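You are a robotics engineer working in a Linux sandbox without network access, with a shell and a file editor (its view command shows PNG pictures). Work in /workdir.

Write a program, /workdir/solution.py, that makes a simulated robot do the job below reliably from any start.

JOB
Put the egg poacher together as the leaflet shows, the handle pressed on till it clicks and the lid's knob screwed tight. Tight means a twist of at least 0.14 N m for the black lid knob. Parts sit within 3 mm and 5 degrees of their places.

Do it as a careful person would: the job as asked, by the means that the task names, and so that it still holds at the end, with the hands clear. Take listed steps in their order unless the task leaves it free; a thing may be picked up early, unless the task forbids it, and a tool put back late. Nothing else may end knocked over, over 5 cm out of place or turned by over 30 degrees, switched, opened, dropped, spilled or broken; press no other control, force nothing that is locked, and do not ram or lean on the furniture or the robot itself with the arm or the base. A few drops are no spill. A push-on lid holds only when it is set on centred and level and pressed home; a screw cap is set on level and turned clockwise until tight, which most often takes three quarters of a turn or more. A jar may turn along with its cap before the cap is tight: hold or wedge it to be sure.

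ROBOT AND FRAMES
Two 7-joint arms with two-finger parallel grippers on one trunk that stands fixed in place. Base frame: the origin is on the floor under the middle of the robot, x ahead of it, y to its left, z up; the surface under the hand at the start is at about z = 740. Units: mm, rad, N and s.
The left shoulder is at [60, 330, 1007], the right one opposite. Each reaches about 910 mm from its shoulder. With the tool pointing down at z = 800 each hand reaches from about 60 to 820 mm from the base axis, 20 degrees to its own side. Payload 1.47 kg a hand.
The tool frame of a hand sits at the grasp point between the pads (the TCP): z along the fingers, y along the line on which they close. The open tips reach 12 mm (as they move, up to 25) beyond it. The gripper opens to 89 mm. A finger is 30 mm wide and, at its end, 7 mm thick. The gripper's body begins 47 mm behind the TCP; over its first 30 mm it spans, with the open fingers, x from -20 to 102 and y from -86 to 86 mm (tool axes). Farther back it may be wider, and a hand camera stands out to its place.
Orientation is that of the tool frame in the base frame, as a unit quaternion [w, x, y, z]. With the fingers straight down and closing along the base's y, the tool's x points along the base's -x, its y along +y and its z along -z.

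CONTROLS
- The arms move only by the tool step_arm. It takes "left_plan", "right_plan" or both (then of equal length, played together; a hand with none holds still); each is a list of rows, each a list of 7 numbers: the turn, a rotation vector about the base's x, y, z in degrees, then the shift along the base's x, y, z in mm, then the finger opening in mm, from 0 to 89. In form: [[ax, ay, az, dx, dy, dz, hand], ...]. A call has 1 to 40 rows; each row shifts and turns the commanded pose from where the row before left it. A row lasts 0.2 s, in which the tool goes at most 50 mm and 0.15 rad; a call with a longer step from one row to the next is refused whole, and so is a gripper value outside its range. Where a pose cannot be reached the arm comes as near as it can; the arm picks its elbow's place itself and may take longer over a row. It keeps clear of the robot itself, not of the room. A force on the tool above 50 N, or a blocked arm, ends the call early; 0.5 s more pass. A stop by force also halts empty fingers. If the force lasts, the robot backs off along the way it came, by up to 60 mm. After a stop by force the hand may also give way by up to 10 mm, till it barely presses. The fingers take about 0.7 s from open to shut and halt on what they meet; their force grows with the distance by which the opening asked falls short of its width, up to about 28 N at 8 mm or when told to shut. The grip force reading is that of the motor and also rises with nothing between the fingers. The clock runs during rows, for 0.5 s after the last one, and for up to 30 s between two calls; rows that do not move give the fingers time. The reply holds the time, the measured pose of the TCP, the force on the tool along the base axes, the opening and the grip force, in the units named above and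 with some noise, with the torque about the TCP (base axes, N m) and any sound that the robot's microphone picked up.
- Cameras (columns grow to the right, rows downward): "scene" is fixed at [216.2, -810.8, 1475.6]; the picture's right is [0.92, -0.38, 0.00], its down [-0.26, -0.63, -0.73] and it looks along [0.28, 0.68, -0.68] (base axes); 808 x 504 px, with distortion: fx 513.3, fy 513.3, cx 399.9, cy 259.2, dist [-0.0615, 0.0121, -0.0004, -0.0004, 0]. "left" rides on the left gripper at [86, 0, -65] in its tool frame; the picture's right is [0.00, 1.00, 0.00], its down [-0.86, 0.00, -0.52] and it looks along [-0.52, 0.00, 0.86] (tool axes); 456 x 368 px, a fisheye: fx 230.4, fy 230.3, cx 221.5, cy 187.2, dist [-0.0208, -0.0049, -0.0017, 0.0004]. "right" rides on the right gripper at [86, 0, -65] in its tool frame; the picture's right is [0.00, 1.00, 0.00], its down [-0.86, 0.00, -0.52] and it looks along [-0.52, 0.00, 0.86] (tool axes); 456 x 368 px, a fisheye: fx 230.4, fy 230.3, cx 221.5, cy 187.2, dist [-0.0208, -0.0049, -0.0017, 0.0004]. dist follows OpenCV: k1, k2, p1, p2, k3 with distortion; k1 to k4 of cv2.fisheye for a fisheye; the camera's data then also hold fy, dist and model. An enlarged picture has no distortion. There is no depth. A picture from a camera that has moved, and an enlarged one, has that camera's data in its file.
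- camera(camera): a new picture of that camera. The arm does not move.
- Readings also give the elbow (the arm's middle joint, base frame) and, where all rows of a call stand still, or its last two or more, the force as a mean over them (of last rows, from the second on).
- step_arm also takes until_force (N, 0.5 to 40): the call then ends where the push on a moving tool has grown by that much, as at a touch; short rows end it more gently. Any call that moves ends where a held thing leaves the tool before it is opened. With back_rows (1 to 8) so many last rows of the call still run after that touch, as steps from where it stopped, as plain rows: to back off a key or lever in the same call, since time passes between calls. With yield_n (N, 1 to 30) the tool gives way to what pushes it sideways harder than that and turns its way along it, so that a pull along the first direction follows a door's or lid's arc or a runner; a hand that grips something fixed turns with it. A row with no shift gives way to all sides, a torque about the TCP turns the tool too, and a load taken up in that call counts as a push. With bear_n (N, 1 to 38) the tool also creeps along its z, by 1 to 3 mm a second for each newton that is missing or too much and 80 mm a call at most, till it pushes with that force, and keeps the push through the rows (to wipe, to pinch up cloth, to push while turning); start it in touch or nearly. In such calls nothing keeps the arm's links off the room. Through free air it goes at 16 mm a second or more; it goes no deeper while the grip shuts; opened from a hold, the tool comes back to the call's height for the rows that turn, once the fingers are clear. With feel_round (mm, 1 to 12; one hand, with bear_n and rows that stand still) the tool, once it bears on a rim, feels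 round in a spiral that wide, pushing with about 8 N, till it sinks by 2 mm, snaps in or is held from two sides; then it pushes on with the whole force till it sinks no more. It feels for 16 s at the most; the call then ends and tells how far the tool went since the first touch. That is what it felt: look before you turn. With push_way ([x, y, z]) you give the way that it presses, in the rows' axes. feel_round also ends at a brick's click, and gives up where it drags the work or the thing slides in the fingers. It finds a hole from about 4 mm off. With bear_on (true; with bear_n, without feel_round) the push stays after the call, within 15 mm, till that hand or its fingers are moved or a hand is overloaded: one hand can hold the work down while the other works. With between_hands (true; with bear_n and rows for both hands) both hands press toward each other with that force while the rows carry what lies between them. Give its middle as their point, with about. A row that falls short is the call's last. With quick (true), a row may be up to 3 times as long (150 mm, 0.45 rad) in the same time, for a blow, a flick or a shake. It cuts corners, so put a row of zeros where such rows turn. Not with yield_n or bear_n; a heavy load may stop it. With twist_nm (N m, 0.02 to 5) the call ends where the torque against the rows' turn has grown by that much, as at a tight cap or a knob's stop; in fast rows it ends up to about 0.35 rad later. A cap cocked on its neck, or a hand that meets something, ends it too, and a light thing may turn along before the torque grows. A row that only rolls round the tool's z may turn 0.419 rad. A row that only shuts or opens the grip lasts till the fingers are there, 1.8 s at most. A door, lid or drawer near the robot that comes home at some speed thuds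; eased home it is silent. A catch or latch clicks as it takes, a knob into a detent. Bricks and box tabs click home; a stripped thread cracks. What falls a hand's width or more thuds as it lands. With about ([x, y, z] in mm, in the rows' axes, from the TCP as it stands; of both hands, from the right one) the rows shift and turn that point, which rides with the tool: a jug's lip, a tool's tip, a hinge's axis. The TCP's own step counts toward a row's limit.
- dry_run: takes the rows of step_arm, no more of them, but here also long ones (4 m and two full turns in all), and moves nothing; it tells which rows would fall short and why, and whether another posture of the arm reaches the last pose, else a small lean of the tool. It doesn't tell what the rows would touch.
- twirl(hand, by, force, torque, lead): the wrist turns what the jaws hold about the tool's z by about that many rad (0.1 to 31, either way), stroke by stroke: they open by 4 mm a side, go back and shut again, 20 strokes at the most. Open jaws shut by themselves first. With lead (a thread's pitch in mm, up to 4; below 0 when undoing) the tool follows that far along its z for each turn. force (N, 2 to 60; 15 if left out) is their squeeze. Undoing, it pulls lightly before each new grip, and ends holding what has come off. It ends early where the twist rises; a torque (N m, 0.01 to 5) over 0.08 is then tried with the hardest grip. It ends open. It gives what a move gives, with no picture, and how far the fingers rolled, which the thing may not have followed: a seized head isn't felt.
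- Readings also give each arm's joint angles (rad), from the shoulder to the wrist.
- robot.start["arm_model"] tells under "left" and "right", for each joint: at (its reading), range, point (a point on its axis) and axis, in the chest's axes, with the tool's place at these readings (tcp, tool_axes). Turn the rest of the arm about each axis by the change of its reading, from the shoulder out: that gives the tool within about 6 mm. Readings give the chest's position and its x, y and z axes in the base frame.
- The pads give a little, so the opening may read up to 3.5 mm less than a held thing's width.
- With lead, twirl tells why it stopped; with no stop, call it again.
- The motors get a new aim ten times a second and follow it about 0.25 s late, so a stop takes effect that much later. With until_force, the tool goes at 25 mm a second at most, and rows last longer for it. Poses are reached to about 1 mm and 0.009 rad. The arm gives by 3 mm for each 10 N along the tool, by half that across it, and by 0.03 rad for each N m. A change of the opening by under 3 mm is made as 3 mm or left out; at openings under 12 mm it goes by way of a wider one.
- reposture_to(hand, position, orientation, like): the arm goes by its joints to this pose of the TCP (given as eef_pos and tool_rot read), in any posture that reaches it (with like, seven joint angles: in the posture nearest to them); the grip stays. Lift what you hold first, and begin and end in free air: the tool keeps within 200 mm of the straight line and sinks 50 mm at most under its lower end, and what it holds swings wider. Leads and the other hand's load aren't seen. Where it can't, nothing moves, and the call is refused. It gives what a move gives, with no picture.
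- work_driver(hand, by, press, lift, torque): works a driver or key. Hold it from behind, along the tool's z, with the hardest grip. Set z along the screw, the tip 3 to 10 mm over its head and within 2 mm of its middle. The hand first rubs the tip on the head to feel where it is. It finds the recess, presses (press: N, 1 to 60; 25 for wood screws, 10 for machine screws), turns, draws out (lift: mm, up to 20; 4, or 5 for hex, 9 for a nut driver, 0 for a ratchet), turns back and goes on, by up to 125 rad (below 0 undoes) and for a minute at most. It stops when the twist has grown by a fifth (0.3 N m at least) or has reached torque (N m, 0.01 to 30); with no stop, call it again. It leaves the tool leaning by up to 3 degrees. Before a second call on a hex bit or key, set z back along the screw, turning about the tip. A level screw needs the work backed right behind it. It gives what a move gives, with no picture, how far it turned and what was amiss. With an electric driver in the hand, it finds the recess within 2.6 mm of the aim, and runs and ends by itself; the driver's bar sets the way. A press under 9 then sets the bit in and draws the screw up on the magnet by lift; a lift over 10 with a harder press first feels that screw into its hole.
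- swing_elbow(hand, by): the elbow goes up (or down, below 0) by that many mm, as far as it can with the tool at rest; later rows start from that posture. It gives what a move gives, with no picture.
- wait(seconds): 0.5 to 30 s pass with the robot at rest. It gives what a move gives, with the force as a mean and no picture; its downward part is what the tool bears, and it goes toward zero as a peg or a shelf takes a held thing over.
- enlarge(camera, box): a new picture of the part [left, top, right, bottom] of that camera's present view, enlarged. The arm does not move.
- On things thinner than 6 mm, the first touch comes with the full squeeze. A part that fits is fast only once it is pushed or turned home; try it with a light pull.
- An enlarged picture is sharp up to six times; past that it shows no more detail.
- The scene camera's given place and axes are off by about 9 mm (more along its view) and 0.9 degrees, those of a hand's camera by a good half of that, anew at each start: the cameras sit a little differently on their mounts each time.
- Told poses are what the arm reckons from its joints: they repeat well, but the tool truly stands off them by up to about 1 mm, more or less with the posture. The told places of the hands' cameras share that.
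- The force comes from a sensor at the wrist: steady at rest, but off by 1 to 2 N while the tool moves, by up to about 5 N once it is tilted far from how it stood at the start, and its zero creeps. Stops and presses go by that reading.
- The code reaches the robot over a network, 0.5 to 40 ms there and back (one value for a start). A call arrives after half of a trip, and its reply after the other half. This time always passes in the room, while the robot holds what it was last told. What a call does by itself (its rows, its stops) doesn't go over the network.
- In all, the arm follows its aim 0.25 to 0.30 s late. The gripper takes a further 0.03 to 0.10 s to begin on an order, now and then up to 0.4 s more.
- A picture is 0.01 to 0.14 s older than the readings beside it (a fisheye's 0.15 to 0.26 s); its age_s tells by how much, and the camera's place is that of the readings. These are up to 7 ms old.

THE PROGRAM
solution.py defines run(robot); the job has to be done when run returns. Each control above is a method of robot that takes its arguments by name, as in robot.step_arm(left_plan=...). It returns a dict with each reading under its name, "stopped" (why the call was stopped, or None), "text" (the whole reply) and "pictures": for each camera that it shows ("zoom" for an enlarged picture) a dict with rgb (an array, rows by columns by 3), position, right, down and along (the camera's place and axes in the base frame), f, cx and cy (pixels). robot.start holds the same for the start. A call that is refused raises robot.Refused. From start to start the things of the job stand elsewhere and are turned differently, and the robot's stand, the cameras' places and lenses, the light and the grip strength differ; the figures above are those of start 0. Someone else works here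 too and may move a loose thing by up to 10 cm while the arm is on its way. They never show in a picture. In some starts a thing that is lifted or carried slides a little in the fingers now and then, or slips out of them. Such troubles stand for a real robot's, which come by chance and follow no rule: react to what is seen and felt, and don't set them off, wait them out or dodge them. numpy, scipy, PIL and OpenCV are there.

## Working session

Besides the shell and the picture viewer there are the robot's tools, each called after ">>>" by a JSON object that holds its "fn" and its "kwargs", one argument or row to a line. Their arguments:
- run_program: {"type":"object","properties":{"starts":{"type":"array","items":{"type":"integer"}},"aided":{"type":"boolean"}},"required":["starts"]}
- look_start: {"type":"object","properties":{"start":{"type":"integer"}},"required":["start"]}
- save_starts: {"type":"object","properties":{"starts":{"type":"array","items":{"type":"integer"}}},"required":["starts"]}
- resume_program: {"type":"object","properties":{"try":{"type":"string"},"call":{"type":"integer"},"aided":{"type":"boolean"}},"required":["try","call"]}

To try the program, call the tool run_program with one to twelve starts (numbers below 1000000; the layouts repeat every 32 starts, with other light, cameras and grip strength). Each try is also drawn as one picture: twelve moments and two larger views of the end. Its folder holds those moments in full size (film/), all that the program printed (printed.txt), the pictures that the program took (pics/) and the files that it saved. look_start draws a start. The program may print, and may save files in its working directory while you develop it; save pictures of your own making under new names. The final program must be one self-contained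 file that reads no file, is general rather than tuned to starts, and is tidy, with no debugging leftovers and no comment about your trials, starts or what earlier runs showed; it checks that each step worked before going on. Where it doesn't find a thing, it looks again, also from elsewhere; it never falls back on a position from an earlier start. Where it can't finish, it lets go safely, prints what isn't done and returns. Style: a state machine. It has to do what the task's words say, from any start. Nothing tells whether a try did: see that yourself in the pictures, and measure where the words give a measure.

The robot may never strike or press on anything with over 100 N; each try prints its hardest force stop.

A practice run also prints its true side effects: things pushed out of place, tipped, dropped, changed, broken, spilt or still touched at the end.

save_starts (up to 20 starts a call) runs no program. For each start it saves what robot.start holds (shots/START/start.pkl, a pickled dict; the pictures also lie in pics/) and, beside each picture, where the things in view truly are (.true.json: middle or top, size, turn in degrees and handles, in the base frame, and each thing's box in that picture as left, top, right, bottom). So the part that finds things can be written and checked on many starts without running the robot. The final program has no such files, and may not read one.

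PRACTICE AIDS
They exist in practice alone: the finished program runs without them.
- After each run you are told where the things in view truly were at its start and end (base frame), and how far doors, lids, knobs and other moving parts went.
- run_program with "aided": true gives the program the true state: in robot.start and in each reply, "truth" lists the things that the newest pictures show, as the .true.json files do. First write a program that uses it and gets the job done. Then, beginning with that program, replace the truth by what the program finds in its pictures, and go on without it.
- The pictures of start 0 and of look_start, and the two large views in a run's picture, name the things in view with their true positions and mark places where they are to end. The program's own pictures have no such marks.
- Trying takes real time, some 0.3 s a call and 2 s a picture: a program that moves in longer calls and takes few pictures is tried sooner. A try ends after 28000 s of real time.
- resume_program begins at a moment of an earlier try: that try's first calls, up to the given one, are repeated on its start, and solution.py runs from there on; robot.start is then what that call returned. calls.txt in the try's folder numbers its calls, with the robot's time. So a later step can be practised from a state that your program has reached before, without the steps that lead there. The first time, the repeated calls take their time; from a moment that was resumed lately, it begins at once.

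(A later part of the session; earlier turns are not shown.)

```bash
cd /workdir; wc -l src/*.py; cat dev/build.sh; cat src/a_geometry.py
```

```text
  199 src/a_geometry.py
  415 src/b_vision.py
  209 src/c_hand.py
  118 src/d_scene.py
   54 src/e_motion.py
  155 src/f_eyes.py
  165 src/g_plan.py
  361 src/h_job.py
 1676 total
#!/bin/bash
# build.sh [extra files...]: solution.py = src + dev recorder + extras;  build.sh final: src only
cd /workdir
if [ "$1" = final ]; then cat src/*.py > solution.py; else cat src/*.py dev/suffix.py "$@" > solution.py; fi
python3 -m py_compile solution.py && wc -l solution.py
"""Puts the egg poacher together: handle, rack, four cups, lid and knob.

Lengths are in mm, angles in degrees, forces in N. A pose is a 4x4 matrix, in the base frame
unless said otherwise. Parts are found with the hand cameras: first roughly, on a map of the
table, then exactly, by fitting their outlines in close pictures.
"""
from dataclasses import dataclass, replace
from enum import Enum, auto
from functools import lru_cache
from itertools import product

import cv2
import numpy as np
from scipy.ndimage import gaussian_filter1d, map_coordinates, maximum_filter1d
from scipy.spatial.transform import Rotation


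class Trouble(Exception):
    """A step did not go as it should."""


# ---------------------------------------------------------------------------------- poses

def pose_of(position=(0, 0, 0), turn=(0, 0, 0)):
    """The pose with this position and rotation vector."""
    pose = np.eye(4)
    pose[:3, :3] = cv2.Rodrigues(np.radians(np.asarray(turn, float)))[0]
    pose[:3, 3] = position
    return pose


def upright(x=0, y=0, z=0, yaw=0):
    return pose_of((x, y, z), (0, 0, yaw))


def shifted(pose, x=0, y=0, z=0):
    return pose_of((x, y, z)) @ pose


def apply(pose, points):
    return np.asarray(points, float) @ pose[:3, :3].T + pose[:3, 3]


def inverse(pose):
    return np.linalg.inv(pose)


def yaw_of(pose):
    return np.degrees(np.arctan2(pose[1, 0], pose[0, 0]))


def tilt_of(pose):
    return np.degrees(np.arccos(np.clip(abs(pose[2, 2]), 0, 1)))


def turn_between(start, goal):
    return Rotation.from_matrix(goal[:3, :3] @ start[:3, :3].T).as_rotvec(degrees=True)


def apart(a, b):
    """The distance and the angle between two poses."""
    return np.linalg.norm(a[:3, 3] - b[:3, 3]), np.linalg.norm(turn_between(a, b))


def heading(angle):
    return np.array([np.cos(np.radians(angle)), np.sin(np.radians(angle))])


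def bearing(vector):
    return np.degrees(np.arctan2(vector[1], vector[0]))


def wrap(angle, period=360):
    return (angle + period / 2) % period - period / 2


# --------------------------------------------------------------------------------- shapes

@dataclass
class Solid:
    """A convex piece of a part, and how its outline shows in a picture."""
    points: np.ndarray
    edge: str           # a key of EDGE_STRENGTH
    layer: int = 0      # it hides the outlines of its own layer and of lower ones
    opaque: bool = True

    def moved(self, pose, layer):
        return replace(self, points=apply(pose, self.points), layer=layer)


def lathe(*profile, centre=(0, 0), count=72):
    """Points on rings, each given as (radius, height)."""
    x, y = heading(np.arange(count) * 360 / count)
    return np.vstack([np.column_stack([centre[0] + r * x, centre[1] + r * y, np.full(count, z)])
                      for r, z in profile])


def bar(ends, widths, heights, corners=(0, 0)):
    """Points on a bar along x, with a width and a corner radius at each end."""
    points = []
    for x, width, radius, way in zip(ends, widths, corners, (-1, 1)):
        for (c, s), side, z in product(heading(np.linspace(0, 90, 5)).T, (-1, 1), heights):
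            points.append((x + way * radius * (c - 1), side * (width / 2 + radius * (s - 1)), z))
    return np.array(points)


@dataclass(eq=False)
class Kind:
    """A kind of part. Its origin lies at its foot; x points along its bracket, tail or tab."""
    name: str
    solids: list
    blocks: list        # the room it takes: (from x, to x, radius, top)
    symmetry: float     # the turn after which it looks the same; 0 if it is round
    count: int = 1
    width: float = 0    # between the fingers
    grip_z: float = 0   # height at which the fingers hold it
    tip_z: float = 0    # height of the fingertips then
    floor_z: float = 0  # the lowest that a corner of a leaning finger may come
    opening: float = 0  # of the fingers before and after the grip
    pitches: tuple = () # leans of the hand with which it can be seated


TABLE_Z = 740.0
PAN_RADIUS, PAN_RIM, PAN_FLOOR = 101.5, 64, 4.5
LUG_RADIUS, BRACKET_TOP, LUG_TOP = 130, 50, 62.5
HANDLE_TOP, HANDLE_MIDDLE, HOLE_CIRCLE, LID_BOSS, STUD_TOP = 18, 68.7, 54.1, 42, 53.5
RACK_SEAT, CUP_SEAT, LID_SEAT = 41, 20, 57
HOLE_BEARINGS = (45, 135, 225, 315)

PAN = Kind("pan", [
    Solid(lathe((PAN_RADIUS, PAN_RIM), count=144), "steel", layer=1),
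    Solid(bar((100, 148.6), (26, 26), [BRACKET_TOP - 0.3]), "steel"),
], [(0, 0, PAN_RADIUS, PAN_RIM), (100, 136, 14, LUG_TOP)], 360)

HANDLE = Kind("handle", [
    Solid(bar((-17.95, 22.05), (26, 26), (0, HANDLE_TOP), (5, 5)), "black"),
    Solid(bar((20, 110.6), (21, 28), (0, HANDLE_TOP)), "black"),
    Solid(bar((110.6, 155.4), (28, 24.5), (0, HANDLE_TOP), (0, 5)), "black"),
], [(-6, 143, 15, HANDLE_TOP)], 360,
    width=26, grip_z=10, tip_z=3.5, floor_z=2, opening=56, pitches=(0, 8, -8, 16, -16, 24))

RACK = Kind("rack", [
    Solid(lathe((94.6, 2), count=144), "steel", opaque=False),
    *[Solid(lathe((32.3, 2), centre=HOLE_CIRCLE * heading(a)), "hole", opaque=False) for a in HOLE_BEARINGS],
    Solid(lathe((8, 2), (8, 30), (6, 32), count=36), "dark", layer=1),
], [(0, 0, 94.6, 2), (0, 0, 8, 32)], 90,
    width=16, grip_z=18, tip_z=6, floor_z=4.5, opening=46, pitches=(0, 8, -8, 16))

CUP = Kind("cup", [
    Solid(lathe((36, 25), (36, 27)), "black"),
    Solid(lathe((19, 0.5), (22.8, 3), (26.8, 9), (30.15, 17), (31.5, 25)), "black"),
    Solid(lathe((30, 27)), "dark", layer=1, opaque=False),
    Solid(np.array([(x, side * y, z) for x in (32.5, 35) for side in (-1, 1)
                    for y, z in ((9, 27), (9, 40.3), (8.1, 42.4), (6, 43.3))]), "tab", layer=2),
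], [(0, 0, 36, 43.3)], 360, count=4,
    width=72, grip_z=26, tip_z=20, floor_z=9, opening=89, pitches=(0, 8, -8))

LID = Kind("lid", [
    Solid(lathe((102.1, 9.4), count=144), "steel", opaque=False),
    Solid(lathe((12.5, LID_BOSS), count=48), "steel", opaque=False),
], [(0, 0, 102.1, 12), (0, 0, 60, 30), (0, 0, 13, STUD_TOP)], 0,
    width=26, grip_z=37, tip_z=31.5, floor_z=30.5, opening=56, pitches=(0, 8, -8, 14))

KNOB = Kind("knob", [
    Solid(lathe((12.5, 0), (12.5, 12), count=48), "black"),
    Solid(lathe((12.5, 12), (19, 18), (19, 25.6), (18.1, 27.1), (16, 28), count=48), "black"),
], [(0, 0, 19, 28)], 0,
    width=38, grip_z=22, tip_z=12, floor_z=4, opening=66, pitches=(0,))

PARTS = (LID, RACK, HANDLE, CUP, KNOB)

LEAFLET_HALF, LEAFLET_LEAN, LEAFLET_TOP, LEAFLET_DEPTH = 210, 32, 270, 190


def fingertip(opening):
    """How far the fingertips reach beyond the TCP; they swing on 55 mm links."""
    return np.sqrt(55 ** 2 - (opening / 2 - 9.035) ** 2) - 29.74


def gripper_boxes(opening):
    """The gripper as boxes in the tool frame: ((x, x), (y, y), (z, z))."""
    tip, inner = fingertip(opening), opening / 2
    boxes = [((-20, 20), (-55, 55), (-77, -47))]
    for side in (-1, 1):
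        boxes += [((-15, 15), (side * inner, side * (inner + 7)), (tip - 15, tip)),
                  ((-16, 16), (side * inner, side * (inner + 14)), (tip - 55, tip - 15)),
                  ((-19, 19), (side * inner, side * (inner + 26)), (-50, tip - 36)),
                  ((-19, 19), (side * inner / 2, side * min(inner + 48, 86)), (-70, tip - 53))]
    return boxes


@lru_cache
def gripper_points(opening):
    """Points all over the gripper, its camera and the wrist, in the tool frame."""
    boxes = gripper_boxes(opening) + [((66, 104), (-22, 22), (-90, -46)),
                                      ((-40, 60), (-60, 60), (-150, -85)),
                                      ((-80, 50), (-50, 50), (-250, -150))]
    return np.array([point for box in boxes for point in product(
        *[np.linspace(a, b, 2 + int(abs(b - a) // 25)) for a, b in box])])
```

```bash
cd /workdir; cat src/b_vision.py
```

```text
# ------------------------------------------------------------------------------- pictures

class Camera:
    """What has been learnt about one hand's camera."""

    def __init__(self):
        self.mount = np.eye(4)      # its true pose in the frame that it is told to have
        self.calibrated = False


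class View:
    """One picture of a hand's camera, with the geometry to read it."""

    def __init__(self, picture, camera, tool, opening):
        self.camera, self.tool = camera, tool
        rgb = np.asarray(picture["rgb"], np.float32)
        self.channels = {"light": rgb.mean(2),
                         "green": rgb[..., 1] - (rgb[..., 0] + rgb[..., 2]) / 2}
        u, _, vt = np.linalg.svd(np.array([picture[k] for k in ("right", "down", "along")]).T)
        self.told = pose_of(picture["position"])
        self.told[:3, :3] = u @ vt
        self.focal = np.array([picture["f"], picture.get("fy", picture["f"])], float)
        self.centre = np.array([picture["cx"], picture["cy"]], float)
        self.fisheye = picture["dist"] if picture.get("model") == "fisheye" else None
        self.clear = np.zeros(rgb.shape[:2], np.uint8)
        self.clear[4:-4, 4:-4] = 1
        if self.fisheye is not None:
            rows, columns = np.indices(self.clear.shape)
            self.clear[np.hypot(columns - self.centre[0], rows - self.centre[1])
                       > 1.02 * self.focal[0]] = 0
        for box in gripper_boxes(opening):
            self.hide(apply(tool, list(product(*box))), 2 if camera.calibrated else 7)

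    @property
    def eye(self):
        return (self.told @ self.camera.mount)[:3, 3]

    def pixels(self, points, mount=None):
        frame = self.told @ (self.camera.mount if mount is None else mount)
        local = (points - frame[:3, 3]) @ frame[:3, :3]
        if self.fisheye is None:
            scale = 1 / np.maximum(local[..., 2], 1)
        else:
            radius = np.hypot(local[..., 0], local[..., 1]) + 1e-9
            angle = np.arctan2(radius, local[..., 2])
            bend = np.polyval([*self.fisheye[::-1], 1], np.minimum(angle, 1.3) ** 2)
            scale = angle * bend / radius
        return self.centre + self.focal * local[..., :2] * scale[..., None]

    def outline(self, points, step):
        """Evenly spaced points on the outline of a convex solid, and the way it runs there."""
        rays = points - self.eye
        middle = rays.mean(0) / np.linalg.norm(rays.mean(0))
        across = np.linalg.svd(middle[None])[2][1:]
        if np.dot(np.cross(*across), middle) < 0:
            across = across[::-1]
        flat = rays @ across.T / np.maximum(rays @ middle, 1)[:, None]
        corners = points[cv2.convexHull(flat.astype(np.float32), returnPoints=False)[:, 0]]
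        sides = np.roll(corners, -1, 0) - corners
        lengths = np.linalg.norm(sides, axis=1) + 1e-9
        ends = np.cumsum(lengths)
        along = np.arange(step / 2, ends[-1], step)
        side = np.searchsorted(ends, along)
        ways = sides[side] / lengths[side, None]
        return corners[side] + ways * (along - ends[side] + lengths[side])[:, None], ways

    def silhouette(self, points, margin=0):
        """The mask of the pixels that a convex solid covers."""
        mask = np.zeros_like(self.clear)
        border = np.clip(self.pixels(self.outline(points, 1.5)[0]), -5000, 5000)
        polygon = [np.round(border * 8).astype(np.int32)]
        cv2.fillPoly(mask, polygon, 1, shift=3)
        width = 2 + 2 * margin * self.focal[0] / np.linalg.norm(points.mean(0) - self.eye)
        cv2.polylines(mask, polygon, True, 1, int(width), shift=3)
        return mask

    def hide(self, points, margin):
        """Leaves what a convex solid covers out of all later measurements."""
        self.clear &= 1 - self.silhouette(points, margin)


def lookup(mask, pixels):
    return map_coordinates(mask, [pixels[:, 1], pixels[:, 0]], order=0) > 0


# -------------------------------------------------------------------------- outline fitting

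EDGE_CONTRAST = {"light": 0.2, "green": 0.04}   # slope of a clear edge, per pixel and brightness
EDGE_STRENGTH = {       # from the rise of both channels on the way out of a solid
    "steel": lambda light, green: green,
    "hole": lambda light, green: -green,
    "dark": lambda light, green: 1.5 * light,
    "black": lambda light, green: light + green / 2,
    "tab": lambda light, green: 1.5 * abs(light) + green / 2,
    "any": lambda light, green: 1.5 * abs(light),
}
FAINTEST_EDGE = 0.3


class Edges:
    """Points on a part's outline in one view, and the edge strength across it at each."""

    def __init__(self, view, solids, pose, reach):
        self.view = view
        placed = [apply(pose, solid.points) for solid in solids]
        masks = [view.silhouette(points, 0.3) if solid.opaque else None
                 for solid, points in zip(solids, placed)]
        samples = []
        for index, solid in enumerate(solids):
            points, ways = view.outline(placed[index], 0.5 + np.ptp(solid.points, axis=0).max() / 50)
            free = view.clear.copy()
            for other, mask in enumerate(masks):
                if other != index and mask is not None and solids[other].layer >= solid.layer:
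                    free &= 1 - mask
            seen = lookup(free, view.pixels(points))
            samples.append((points[seen], ways[seen], np.full(seen.sum(), index)))
        points, ways, self.solid = (np.concatenate(column) for column in zip(*samples))
        self.points = apply(inverse(pose), points)
        self.pixels = view.pixels(points)
        along = view.pixels(points + 0.1 * ways) - self.pixels
        along /= np.linalg.norm(along, axis=1, keepdims=True) + 1e-12
        self.normals = np.column_stack([along[:, 1], -along[:, 0]])
        self.scale = view.focal[0] / np.linalg.norm(points - view.eye, axis=1)     # pixels a mm
        self.half = int(2 * (reach * self.scale.max(initial=0) + 1.5))
        self.strength = self.profiles(solids, along)

    def profiles(self, solids, along):
        """The edge strength along each normal, in steps of half a pixel."""
        steps = np.arange(-self.half - 6, self.half + 7) / 2
        grid = (self.pixels[:, None, None] + steps[:, None, None] * self.normals[:, None, None]
                + np.arange(-1.5, 2)[:, None] * along[:, None, None])

        samples = {name: map_coordinates(channel, [grid[..., 1], grid[..., 0]], order=1, mode="nearest").mean(2)
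                   for name, channel in self.view.channels.items()}
        level = samples["light"].mean(1, keepdims=True) + 20
        light, green = (2 * gaussian_filter1d(samples[name], 2, axis=1, order=1) / level / contrast
                        for name, contrast in EDGE_CONTRAST.items())
        strength = np.zeros_like(light)
        for index, solid in enumerate(solids):
            rows = self.solid == index
            strength[rows] = EDGE_STRENGTH[solid.edge](light[rows], green[rows])
        return strength[:, 6:-6]

    def offsets(self, pose, mount=None):
        """How far each point moves along its normal if the part has this pose."""
        moved = self.view.pixels(apply(pose, self.points), mount) - self.pixels
        return (moved * self.normals).sum(1) / self.scale

    def peaks(self):
        """The offset of the strongest edge on each normal, and whether there is one."""
        best = self.strength[:, 1:-1].argmax(1) + 1
        before, top, after = (self.strength[np.arange(len(best)), best + k] for k in (-1, 0, 1))
        between = np.clip(0.5 * (before - after) / np.minimum(before - 2 * top + after, -1e-6), -1, 1)
        found = (top > FAINTEST_EDGE) & (top >= before) & (top >= after)
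        return (best + between - self.half) / 2 / self.scale, found

    def support(self, offsets, slack):
        """For each row of offsets, the sum of the edge strength within slack of them."""
        if not len(self.points):
            return np.zeros(len(offsets))
        near = maximum_filter1d(self.strength, 1 + 2 * int(2 * slack * self.scale.mean()), axis=1)
        near = np.tanh(np.maximum(near, 0) ** 2 * 2)
        index = np.clip(np.round(2 * offsets * self.scale).astype(int) + self.half, 0, 2 * self.half)
        return near[np.arange(len(self.points)), index].sum(1)


@dataclass
class Fit:
    pose: np.ndarray
    matched: int        # outline points that lie on an edge in the pictures
    visible: int

    @property
    def quality(self):
        return self.matched / max(self.visible, 20)


def nudged(pose, change, pivot):
    """The pose after a shift and a turn, given in a frame that rides with it."""
    return pose @ pivot @ pose_of(change[:3], change[3:6]) @ inverse(pivot)


def solve(misses, spread, start, tolerance):
    """Robust least squares; spread tells how far each unknown may stray from zero."""
    free = np.flatnonzero(spread)
    values = np.array(start, float)
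    for _ in range(6):
        miss = misses(values)
        slopes = np.column_stack([(misses(values + 0.01 * np.eye(len(values))[k]) - miss) / 0.01
                                  for k in free])
        weights = 1 / (1 + (miss / tolerance) ** 2) ** 2 / tolerance ** 2 / 8
        prior = 1 / np.asarray(spread, float)[free] ** 2
        values[free] -= np.linalg.solve(slopes.T @ (slopes * weights[:, None]) + np.diag(prior),
                                        slopes.T @ (miss * weights) + prior * values[free])
    return values


def sweep(views, solids, pose, ranges, pivot):
    """Tries all changes within ranges (three shifts, three turns) for the best outline."""
    free = np.flatnonzero(ranges)
    size = max(np.linalg.norm(apply(inverse(pivot), solid.points), axis=1).max() for solid in solids)
    levers = np.array([1, 1, 1, *[np.radians(size)] * 3])
    extents = np.asarray(ranges) * levers
    step = max(0.6, (np.prod(2 * extents[free]) / 5000) ** (1 / len(free)))
    counts = np.ceil(extents[free] / step).astype(int)
    changes = np.array(list(product(*[np.linspace(-ranges[k], ranges[k], 2 * count + 1)
                                      for k, count in zip(free, counts)])))
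    score = np.zeros(len(changes))
    for view in views:
        edges = Edges(view, solids, pose, np.linalg.norm(extents))
        slopes = np.array([edges.offsets(nudged(pose, np.eye(6)[k], pivot)) for k in free])
        score += edges.support(changes @ slopes, step * 0.6)
    best = np.zeros(6)
    best[free] = changes[score.argmax()]
    return best


def fit_outline(views, solids, pose, ranges, spread, pivot=np.eye(4)):
    """Fits a part's pose to the views: a sweep over ranges, then least squares on the edges."""
    change = sweep(views, solids, pose, ranges, pivot) if np.any(ranges) else np.zeros(6)
    for reach in (2.5, 1.2, 0.6):
        edges = [Edges(view, solids, nudged(pose, change, pivot), reach) for view in views]
        peaks = [each.peaks() for each in edges]

        def misses(values):
            trial = nudged(pose, values, pivot)
            return np.concatenate([(each.offsets(trial) - offset)[found]
                                   for each, (offset, found) in zip(edges, peaks)])

        change = solve(misses, spread, change, reach / 2 + 0.2)
    pose = nudged(pose, change, pivot)
    matched = sum((found & (abs(each.offsets(pose) - offset) < 0.35 + 0.8 / each.scale)).sum()
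                  for each, (offset, found) in zip(edges, peaks))
    return Fit(pose, int(matched), sum(len(each.points) for each in edges))


def fit_standing(views, kind, pose, reach, turn=0, solids=None):
    """Fits a part that stands upright at a known height."""
    spread = (20, 20, 0.5, 0, 0, 20 if kind.symmetry else 0)
    return fit_outline(views, solids or kind.solids, pose,
                       (reach, reach, 0, 0, 0, turn if kind.symmetry else 0), spread)


def best_yaw(view, pose, hiders, solid):
    """The turn about the part's axis at which a solid shows best where it sticks out from others."""
    def support(yaw):
        edges = Edges(view, [*hiders, solid], pose @ upright(yaw=yaw), 0.8)
        edges.strength[edges.solid < len(hiders)] = 0
        return edges.support(np.zeros((1, len(edges.points))), 0.8)[0]
    return pose @ upright(yaw=max(range(0, 360, 4), key=support))


def calibrate(views, kind, pose):
    """Finds how the camera sits on its mount, from views of one part from several sides."""
    camera = views[0].camera
    fits = [fit_outline([view], kind.solids, pose, (24, 24, 12, 0, 0, 0),
                        (30, 30, 15, 1, 1, 10 if kind.symmetry else 0)) for view in views]
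    poses, mount = [each.pose for each in fits], camera.mount
    spread = [30, 30, 1, 0.1, 0.1, 10 if kind.symmetry else 0, 8, 8, 8, 1.5, 1.5, 1.5]
    values = np.zeros(12)
    for reach, tolerance in ((1.2, 20), (2.5, 1), (1.2, 0.5), (0.8, 0.4)):
        edges = [Edges(view, kind.solids, seen, reach) for view, seen in zip(views, poses)]
        peaks = [each.peaks() for each in edges]

        def misses(trial):
            part, lens = pose @ pose_of(trial[:3], trial[3:6]), mount @ pose_of(trial[6:9], trial[9:])
            return np.concatenate([(each.offsets(part, lens) - offset)[found]
                                   for each, (offset, found) in zip(edges, peaks)])

        values = solve(misses, np.multiply(spread, max(1, tolerance)), values, tolerance)
        camera.mount = mount @ pose_of(values[6:9], values[9:])
        poses = [pose @ pose_of(values[:3], values[3:6])] * len(views)
    matched = [(found & (abs(each.offsets(poses[0]) - offset) < 0.8)).mean()
               for each, (offset, found) in zip(edges, peaks)]
    return poses[0], min(matched)


# ------------------------------------------------------------------------------ table map

CELL = 2.5
MAP_X, MAP_Y = np.meshgrid(np.arange(100, 1200, CELL), np.arange(-850, 850, CELL), indexing="ij")


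def ring(low, high):
    return lambda u, v: (np.hypot(u, v) >= low) & (np.hypot(u, v) <= high)


def holes(radius):
    offset = HOLE_CIRCLE / np.sqrt(2)
    return lambda u, v: np.hypot(abs(u) - offset, abs(v) - offset) < radius


def shaft(margin):
    return lambda u, v: (abs(u) < 86 + margin) & (abs(v) < 12 + margin)


PATTERNS = {    # height, half size, where the part is, where bare table is, turns to try
    PAN: (PAN_RIM, 120, ring(0, 100), ring(104, 118)),
    LID: (10, 120, ring(93, 101), lambda u, v: ring(60, 86)(u, v) | ring(107, 118)(u, v)),
    RACK: (2, 110, lambda u, v: ring(14, 93)(u, v) & ~holes(34)(u, v),
           lambda u, v: holes(29)(u, v) | ring(98, 108)(u, v), range(0, 90, 5)),
    HANDLE: (10, 110, shaft(0), lambda u, v: shaft(18)(u, v) & ~shaft(6)(u, v), range(0, 180, 4)),
    CUP: (24, 55, ring(0, 34), ring(39, 52)),
    KNOB: (20, 35, ring(0, 17), ring(23, 34)),
}


class TableMap:
    """Wide views of the table, laid over each other on level planes, to find things roughly."""

    def __init__(self, views):
        self.views, self.places = views, {}
        self.clear = [view.clear.copy() for view in views]
        self.covered = [self.classify(view) for view in views]
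        bare = (self.layer(0, unseen=1) < 0.4).astype(np.uint8)
        bare = cv2.morphologyEx(bare, cv2.MORPH_OPEN, np.ones((25, 25), np.uint8))
        contours = cv2.findContours(bare, cv2.RETR_EXTERNAL, cv2.CHAIN_APPROX_SIMPLE)[0]
        if not contours:
            raise Trouble("the table is not in view")
        corners = cv2.boxPoints(cv2.minAreaRect(max(contours, key=cv2.contourArea)))
        self.corners = corners[:, ::-1] * CELL + [MAP_X[0, 0], MAP_Y[0, 0]]
        self.on_table = cv2.erode(cv2.fillConvexPoly(0 * bare, corners.astype(np.int32), 1),
                                  np.ones((9, 9), np.uint8))

    def classify(self, view):
        """For each pixel, how unlike the green table it looks."""
        light, green = (cv2.GaussianBlur(view.channels[name], (0, 0), 0.8) for name in ("light", "green"))
        green = green / (light + 10)
        pixels = self.place(view, 0)[0][::4, ::4].reshape(-1, 2)
        pixels = pixels[lookup(view.clear, pixels)].astype(int)
        greens, lights = green[pixels[:, 1], pixels[:, 0]], light[pixels[:, 1], pixels[:, 0]]
        greenest = greens > np.percentile(greens, 70)
        dark = (0.5 - light / np.median(lights[greenest])) / 0.15
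        grey = (np.median(greens[greenest]) - green - 0.055) / 0.06
        return np.clip(np.maximum(dark, grey), 0, 1)

    def place(self, view, height):
        """Where the cells at a height lie in a view, and how well it sees them."""
        if (view, height) not in self.places:
            cells = np.dstack([MAP_X, MAP_Y, np.full_like(MAP_X, TABLE_Z + height)])
            rays = view.eye - cells
            weights = 1e4 * rays[..., 2] ** 2 / (rays ** 2).sum(2) ** 2
            self.places[view, height] = view.pixels(cells).astype(np.float32), weights.astype(np.float32)
        return self.places[view, height]

    def layer(self, height, unseen=0):
        """How surely something covers each cell of the plane at that height."""
        total, weight = 1e-6 * unseen, 1e-6
        for view, clear, covered in zip(self.views, self.clear, self.covered):
            pixels, weights = self.place(view, height)
            weights = weights * cv2.remap(clear, pixels, None, cv2.INTER_NEAREST)
            total = total + weights * cv2.remap(covered, pixels, None, cv2.INTER_LINEAR)
            weight = weight + weights
        return (total / weight).astype(np.float32)

    def erase(self, points, margin=5):
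        """Takes a thing that has been found out of the views."""
        for view, clear in zip(self.views, self.clear):
            clear &= 1 - view.silhouette(points, margin)

    def match(self, height, size, inside, outside, yaws=(0,)):
        """The best place for a pattern, and its score: the cover inside less that outside."""
        layer = self.layer(height) * self.on_table
        cells = np.arange(-(size // CELL), size // CELL + 1) * CELL
        best = -1, None
        for yaw in yaws:
            (c, s), x, y = heading(yaw), cells[:, None], cells[None, :]
            u, v = c * x + s * y, c * y - s * x
            plus, minus = inside(u, v), outside(u, v)
            score = cv2.filter2D(layer, -1, (plus / plus.sum() - minus / minus.sum()).astype(np.float32))
            cell = np.unravel_index(score.argmax(), score.shape)
            if score[cell] > best[0]:
                best = score[cell], upright(MAP_X[cell], MAP_Y[cell], TABLE_Z, yaw)
        return best

    def find_leaflet(self):
        """The pose of the middle of the leaflet's lower edge, x pointing into it."""
        score, pose = self.match(
            0, 250, lambda u, v: (abs(u - 30) < 30) & (abs(v) < LEAFLET_HALF),
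            lambda u, v: (abs(u) < 30) & (abs(v) < LEAFLET_HALF + 30) & ((u < 0) | (abs(v) > LEAFLET_HALF)),
            range(-44, 45, 2))
        if score < 0.55:
            return None
        top = LEAFLET_TOP * np.tan(np.radians(LEAFLET_LEAN))
        self.erase(apply(pose, [(x, side * LEAFLET_HALF, z) for side in (-1, 1)
                                for x, z in ((0, 0), (top, LEAFLET_TOP), (LEAFLET_DEPTH, 0))]), 12)
        return pose

    def find(self, kind):
        """The pose of the clearest part of this kind that is not found yet, or None."""
        score, pose = self.match(*PATTERNS[kind])
        if score < (0.33 if kind is LID else 0.5):
            return None
        if kind is PAN:
            pose = pose @ upright(yaw=self.bracket_yaw(pose))
            self.erase(apply(pose, lathe((PAN_RADIUS, PAN_RIM), (85, 0))))
        if kind is HANDLE:
            pose = pose @ upright(-HANDLE_MIDDLE)
        if kind is CUP:
            self.erase(apply(pose, lathe((36, 43), (36, 25), (22, 0))))
        for solid in kind.solids:
            self.erase(apply(pose, solid.points))
        return pose

    def bracket_yaw(self, pose):
        """The way in which a narrow thing sticks out from the pan's rim."""
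        layer = self.layer(BRACKET_TOP)

        def mean(yaw, offsets):
            cells = apply(pose @ upright(yaw=yaw), list(product(range(112, 146, 3), offsets, [0])))
            return map_coordinates(layer, ((cells[:, :2] - [MAP_X[0, 0], MAP_Y[0, 0]]) / CELL).T, order=1).mean()

        return max(range(360), key=lambda yaw: mean(yaw, (-10, -5, 0, 5, 10)) - mean(yaw, (-22, -17, 17, 22)))
```

```bash
cd /workdir; cat src/c_hand.py src/d_scene.py
```

```text
# ---------------------------------------------------------------------------------- hands

FINGERS_DOWN = np.diag([1.0, -1.0, -1.0, 1.0])
EYE_IN_TOOL = np.array([86.0, 0.0, -65.0])
UPPER_ARM, FOREARM, FOREARM_DROOP, WRIST_OFFSET, WRIST_BEHIND_TCP = 298, 351, 13, 76, 247
LONGEST_STRETCH, WIDEST_TWIST, ROW_TURN = 640, 162, 8


def tool_pose(position, facing, pitch=0):
    """Fingers down, the camera on the side of `facing`; pitch swings the fingers to that side."""
    return upright(*position, facing) @ FINGERS_DOWN @ pose_of(turn=(0, pitch, 0))


class Hand:
    """One arm with its gripper and camera."""

    def __init__(self, robot, name, readings):
        self.robot, self.name, self.readings = robot, name, readings
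        self.side = 1 if name == "left" else -1
        self.shoulder = np.array([60, 330 * self.side, 1007])
        self.home = self.join([300, 340 * self.side, 1010, 0, 0, 0, 0])
        self.camera = Camera()
        self.asked_opening = 89
        self.load = None        # the part in the fingers
        self.held = None        # its pose in the tool frame

    def read(self, key):
        return np.array(self.readings[f"{self.name}_{key}"], float)

    @property
    def pose(self):
        w, x, y, z = self.read("tool_rot")
        pose = pose_of(self.read("eef_pos"))
        pose[:3, :3] = Rotation.from_quat([x, y, z, w]).as_matrix()
        return pose

    @property
    def opening(self):
        return float(self.read("opening"))

    # What the arm can reach.

    def to_wrist(self, tool):
        """The way from the shoulder to the point of the tool's axis that lies at the wrist."""
        return tool[:3, 3] - WRIST_BEHIND_TCP * tool[:3, 2] - self.shoulder

    def stretch(self, tool):
        """How far the arm has to stretch from the shoulder to the wrist."""
        way = self.to_wrist(tool)
        along = way @ tool[:3, 2]
        return np.hypot(along, np.linalg.norm(way - along * tool[:3, 2]) - WRIST_OFFSET)

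    def bend(self, tool):
        """How far the tool is bent from the forearm; near zero the wrist moves badly."""
        way, stretch = self.to_wrist(tool), self.stretch(tool)
        ahead, aside, up = upright(yaw=bearing(way))[:3, :3].T @ tool[:3, 2]
        fold = np.arccos((FOREARM ** 2 + stretch ** 2 - UPPER_ARM ** 2) / (2 * FOREARM * stretch))
        forearm = np.arctan2(way[2] - WRIST_OFFSET * ahead, np.hypot(*way[:2]) + WRIST_OFFSET * up) - fold
        return np.degrees(forearm - np.arctan2(up, ahead) + abs(aside) / 2) - FOREARM_DROOP

    def split(self, tool):
        """Position, lean and twist. The twist is zero midway between the last joint's stops."""
        axis = np.array([tool[1, 2], -tool[0, 2], 0])
        lean = axis / (np.linalg.norm(axis) + 1e-12) * tilt_of(tool)
        facing = yaw_of(pose_of(turn=-lean) @ tool)
        return np.array([*tool[:3, 3], *lean, wrap(facing - bearing(self.to_wrist(tool)))])

    def join(self, values):
        leaning = pose_of(values[:3], values[3:6])
        azimuth = bearing(self.to_wrist(leaning @ FINGERS_DOWN))
        return leaning @ upright(yaw=azimuth + values[6]) @ FINGERS_DOWN

    def twist(self, tool):
        return self.split(tool)[6]

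    def strain(self, tool):
        """The cost of a pose: zero at ease, infinite out of reach."""
        stretch = self.stretch(tool)
        if not 210 < stretch < LONGEST_STRETCH:
            return np.inf
        twist, bend = abs(self.twist(tool)), self.bend(tool)
        if twist > WIDEST_TWIST or bend < 14:
            return np.inf
        return max(0, stretch - 605) / 10 + max(0, twist - 120) / 15 + max(0, 24 - bend) / 4

    def within_reach(self, tool):
        """The pose, drawn toward the shoulder as far as the arm's length asks."""
        while self.stretch(tool) > LONGEST_STRETCH:
            way = self.to_wrist(tool)
            tool = shifted(tool, *(-4 * way / np.linalg.norm(way)))
        return tool

    # Moves.

    def call(self, control, **arguments):
        """Runs a control. True if a touch or a twist that was asked for ended it."""
        reply = getattr(self.robot, control)(**arguments)
        self.readings.update(reply)
        if reply["stopped"] and "asked" not in reply["stopped"]:
            raise Trouble(reply["stopped"])
        return bool(reply["stopped"])

    def play(self, rows, **options):
        """Runs rows of turn and shift. True if a touch or a twist that was asked for ended them."""
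        rows = [[*map(float, row), float(self.asked_opening)] for row in rows]
        return any(self.call("step_arm", **{f"{self.name}_plan": rows[first:first + 40]}, **options)
                   for first in range(0, len(rows), 40))

    def follow(self, poses, rest=0, **options):
        poses = [self.pose, *poses]
        rows = [[*turn_between(a, b), *(b[:3, 3] - a[:3, 3])] for a, b in zip(poses, poses[1:])]
        return self.play(rows + [[0] * 6] * rest, **options)

    def path(self, goals, speed):
        """The poses, one for each row, on straight legs through the goals."""
        here, poses = self.split(self.pose), []
        last_joint = self.side * np.degrees(self.read("joint angles")[6])
        here[6] = last_joint + wrap(here[6] - last_joint)
        for goal in goals:
            there = self.split(goal)
            there[6] = min(there[6], there[6] - 360, there[6] + 360,
                           key=lambda twist: abs(twist - here[6]) + 100 * max(0, abs(twist) - 172))
            count = max(1, int(np.ceil(np.linalg.norm(there[:3] - here[:3]) / speed)))
            while True:
                leg = [self.join(values) for values in np.linspace(here, there, count + 1)]
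                widest = max(apart(a, b)[1] for a, b in zip(leg, leg[1:]))
                if widest <= ROW_TURN:
                    break
                count = max(count + 1, int(count * widest / ROW_TURN))
            poses += [self.within_reach(pose) for pose in leg[1:-1]] + leg[-1:]
            here = there
        return poses

    def move(self, *goals, speed=35):
        """Moves through free air and comes to rest."""
        for _ in range(2):
            poses = self.path(goals, speed)
            for first in range(0, len(poses), 16):
                self.raise_elbow()
                self.follow(poses[first:first + 16], rest=2 if first + 16 >= len(poses) else 0)
            distance, angle = apart(self.pose, goals[-1])
            if distance < 2.5 and angle < 1.5:
                return
            goals = goals[-1:]
        raise Trouble(f"the {self.name} hand did not get to its goal")

    def settle(self, goal):
        """Moves to a goal that is near, more exactly."""
        for _ in range(4):
            self.follow(self.path([goal], 10), rest=1)
            if apart(self.pose, goal)[0] < 0.3:
                return

    def raise_elbow(self):
        """Brings the elbow back up if it has wandered to the side, where the walls are."""
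        sideways = heading(bearing(self.to_wrist(self.pose)) + 90)
        if abs((self.read("elbow") - self.shoulder)[:2] @ sideways) > 70:
            self.call("swing_elbow", hand=self.name, by=100)

    def lower(self, goal, beyond=0, force=4):
        """Sinks to the goal and beyond it, slowly at the end. True if it met something."""
        above = self.pose[2, 3] - goal[2, 3]
        heights = [*np.arange(above, 7, -4), *np.arange(min(above, 6), -beyond, -1), -beyond]
        return self.follow([shifted(goal, z=height) for height in heights], until_force=force)

    def rise(self, height, speed=10):
        self.follow(self.path([self.within_reach(shifted(self.pose, z=height))], speed))

    def grip(self, opening):
        if opening != self.asked_opening:
            self.asked_opening = opening
            self.play([[0] * 6])

    def force(self):
        """The force on the tool, as a mean over a moment at rest."""
        self.play([[0] * 6] * 3)
        return self.read("mean force")

    # Pictures.

    def view(self, picture):
        return View(picture, self.camera, self.pose, self.opening)

    def look(self, points=None, margin=0):
        """A new picture; an enlarged one if the points with their margin fill a part of the view."""
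        if points is not None:
            wide = self.view(self.lens())
            pixels = wide.pixels(points)
            pixels = pixels[(abs(pixels - wide.centre) < wide.centre).all(1)]
            pad = 6 + margin * wide.focal[0] / np.linalg.norm(points - wide.eye, axis=1).min()
            if len(pixels) and np.ptp(pixels, axis=0).max() + 2 * pad < 290:
                half = max(38, np.ptp(pixels, axis=0).max() / 2 + pad)
                middle = (pixels.min(0) + pixels.max(0)) / 2
                limit = np.array(wide.clear.shape[::-1]) - 1
                box = [*np.maximum(middle - half, 0), *np.minimum(middle + half, limit)]
                reply = self.robot.enlarge(camera=self.name, box=[int(edge) for edge in box])
                return self.view(reply["pictures"]["zoom"])
        return self.view(self.robot.camera(camera=self.name)["pictures"][self.name])

    def lens(self):
        """A picture like the first one, with the camera's place of now."""
        first = self.robot.start["pictures"][self.name]
        right, down, along = [0, 1, 0], [-0.856, 0, -0.517], [-0.517, 0, 0.856]
        turn = self.pose[:3, :3]
        return {**first, "position": apply(self.pose, EYE_IN_TOOL),
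                "right": turn @ right, "down": turn @ down, "along": turn @ along}


# ---------------------------------------------------------------------------------- scene

@dataclass(eq=False)
class Part:
    kind: Kind
    pose: np.ndarray

    @property
    def points(self):
        return apply(self.pose, np.vstack([solid.points for solid in self.kind.solids]))

    @property
    def middle(self):
        return self.points.min(0) / 2 + self.points.max(0) / 2

    @property
    def top(self):
        return self.pose[2, 3] + max(block[3] for block in self.kind.blocks)

    def blocks(self):
        return [(*apply(self.pose, [(start, 0, top), (end, 0, top)]), radius)
                for start, end, radius, top in self.kind.blocks]

    def gap(self, others):
        """The level distance to the nearest of other parts; below zero if one overhangs it."""
        return min([beside(np.linspace(start, end, 12), block).min() - radius
                    for start, end, radius in self.blocks()
                    for other in others for block in other.blocks()], default=np.inf)


def beside(points, block):
    """The level distance from each point to a block's side."""
    start, end, radius = block
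    way, offsets = (end - start)[:2], points[:, :2] - start[:2]
    share = np.clip(offsets @ way / max(way @ way, 1e-9), 0, 1)
    return np.linalg.norm(offsets - share[:, None] * way, axis=1) - radius


SEATS = {       # where the parts belong, in the pan's frame
    HANDLE: [upright(LUG_RADIUS, 0, BRACKET_TOP)],
    RACK: [upright(z=RACK_SEAT, yaw=yaw) for yaw in range(0, 360, 90)],
    CUP: [upright(*HOLE_CIRCLE * heading(yaw), CUP_SEAT, yaw) for yaw in HOLE_BEARINGS],
    LID: [upright(z=LID_SEAT, yaw=yaw) for yaw in range(0, 360, 30)],
    KNOB: [upright(z=LID_SEAT + LID_BOSS, yaw=yaw) for yaw in range(0, 360, 30)],
}


class Scene:
    """Where things are believed to be."""

    def __init__(self):
        self.corners = None     # of the table
        self.leaflet = None
        self.pan = None
        self.loose = []
        self.seated = []        # parts on the pan, posed in the pan's frame

    def assembly(self):
        if self.pan is None:
            return []
        return [self.pan] + [Part(part.kind, self.pan.pose @ part.pose) for part in self.seated]

    def others(self, part):
        return [other for other in self.loose if other is not part]

    def obstacles(self, part):
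        """What the fingers must keep off when they take the part."""
        on_table = part.pose[2, 3] < TABLE_Z + 10
        return self.others(part) + (self.assembly() if on_table else [])

    def of(self, kind):
        return [part for part in self.loose if part.kind is kind]

    def missing(self, kind):
        """How many parts of the kind are not on the pan yet."""
        return kind.count - sum(part.kind is kind for part in self.seated)

    def seats(self, kind):
        """The free places for a part of the kind."""
        return [self.pan.pose @ seat for seat in SEATS[kind] if not any(
            part.kind is kind and apart(part.pose, seat)[0] < 20 for part in self.seated)]

    def seat(self, part):
        self.loose.remove(part)
        self.seated.append(Part(part.kind, inverse(self.pan.pose) @ part.pose))

    def handle_room(self):
        """The handle as it will stick out from the pan."""
        return Part(HANDLE, self.pan.pose @ SEATS[HANDLE][0])

    def inside_table(self, points):
        middle = self.corners.mean(0)
        sides = self.corners[1:3] - self.corners[0:2]
        lengths = np.linalg.norm(sides, axis=1)
        return (lengths / 2 - abs((points[:, :2] - middle) @ sides.T / lengths)).min(1)

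    def from_walls(self, points):
        """Walls may stand at the table's far edge and at its sides."""
        if self.corners is None:
            return np.full(len(points), np.inf)
        ahead = np.maximum(points, [self.corners[:, 0].min() + 300, -np.inf, -np.inf])
        return self.inside_table(ahead) + 20

    def from_leaflet(self, points):
        if self.leaflet is None:
            return np.full(len(points), np.inf)
        x, y, z = apply(inverse(self.leaflet), points).T
        c, s = heading(LEAFLET_LEAN)
        return np.max([abs(y) - LEAFLET_HALF, z * s - x * c, -x, z - LEAFLET_TOP], axis=0) - 6

    def clearance(self, points, parts=()):
        """How far the points stay from the parts, the leaflet and the walls."""
        gaps = [self.from_walls(points), self.from_leaflet(points)]
        gaps += [np.maximum(beside(points, block), points[:, 2] - block[0][2])
                 for part in parts for block in part.blocks()]
        return np.min(gaps)
```

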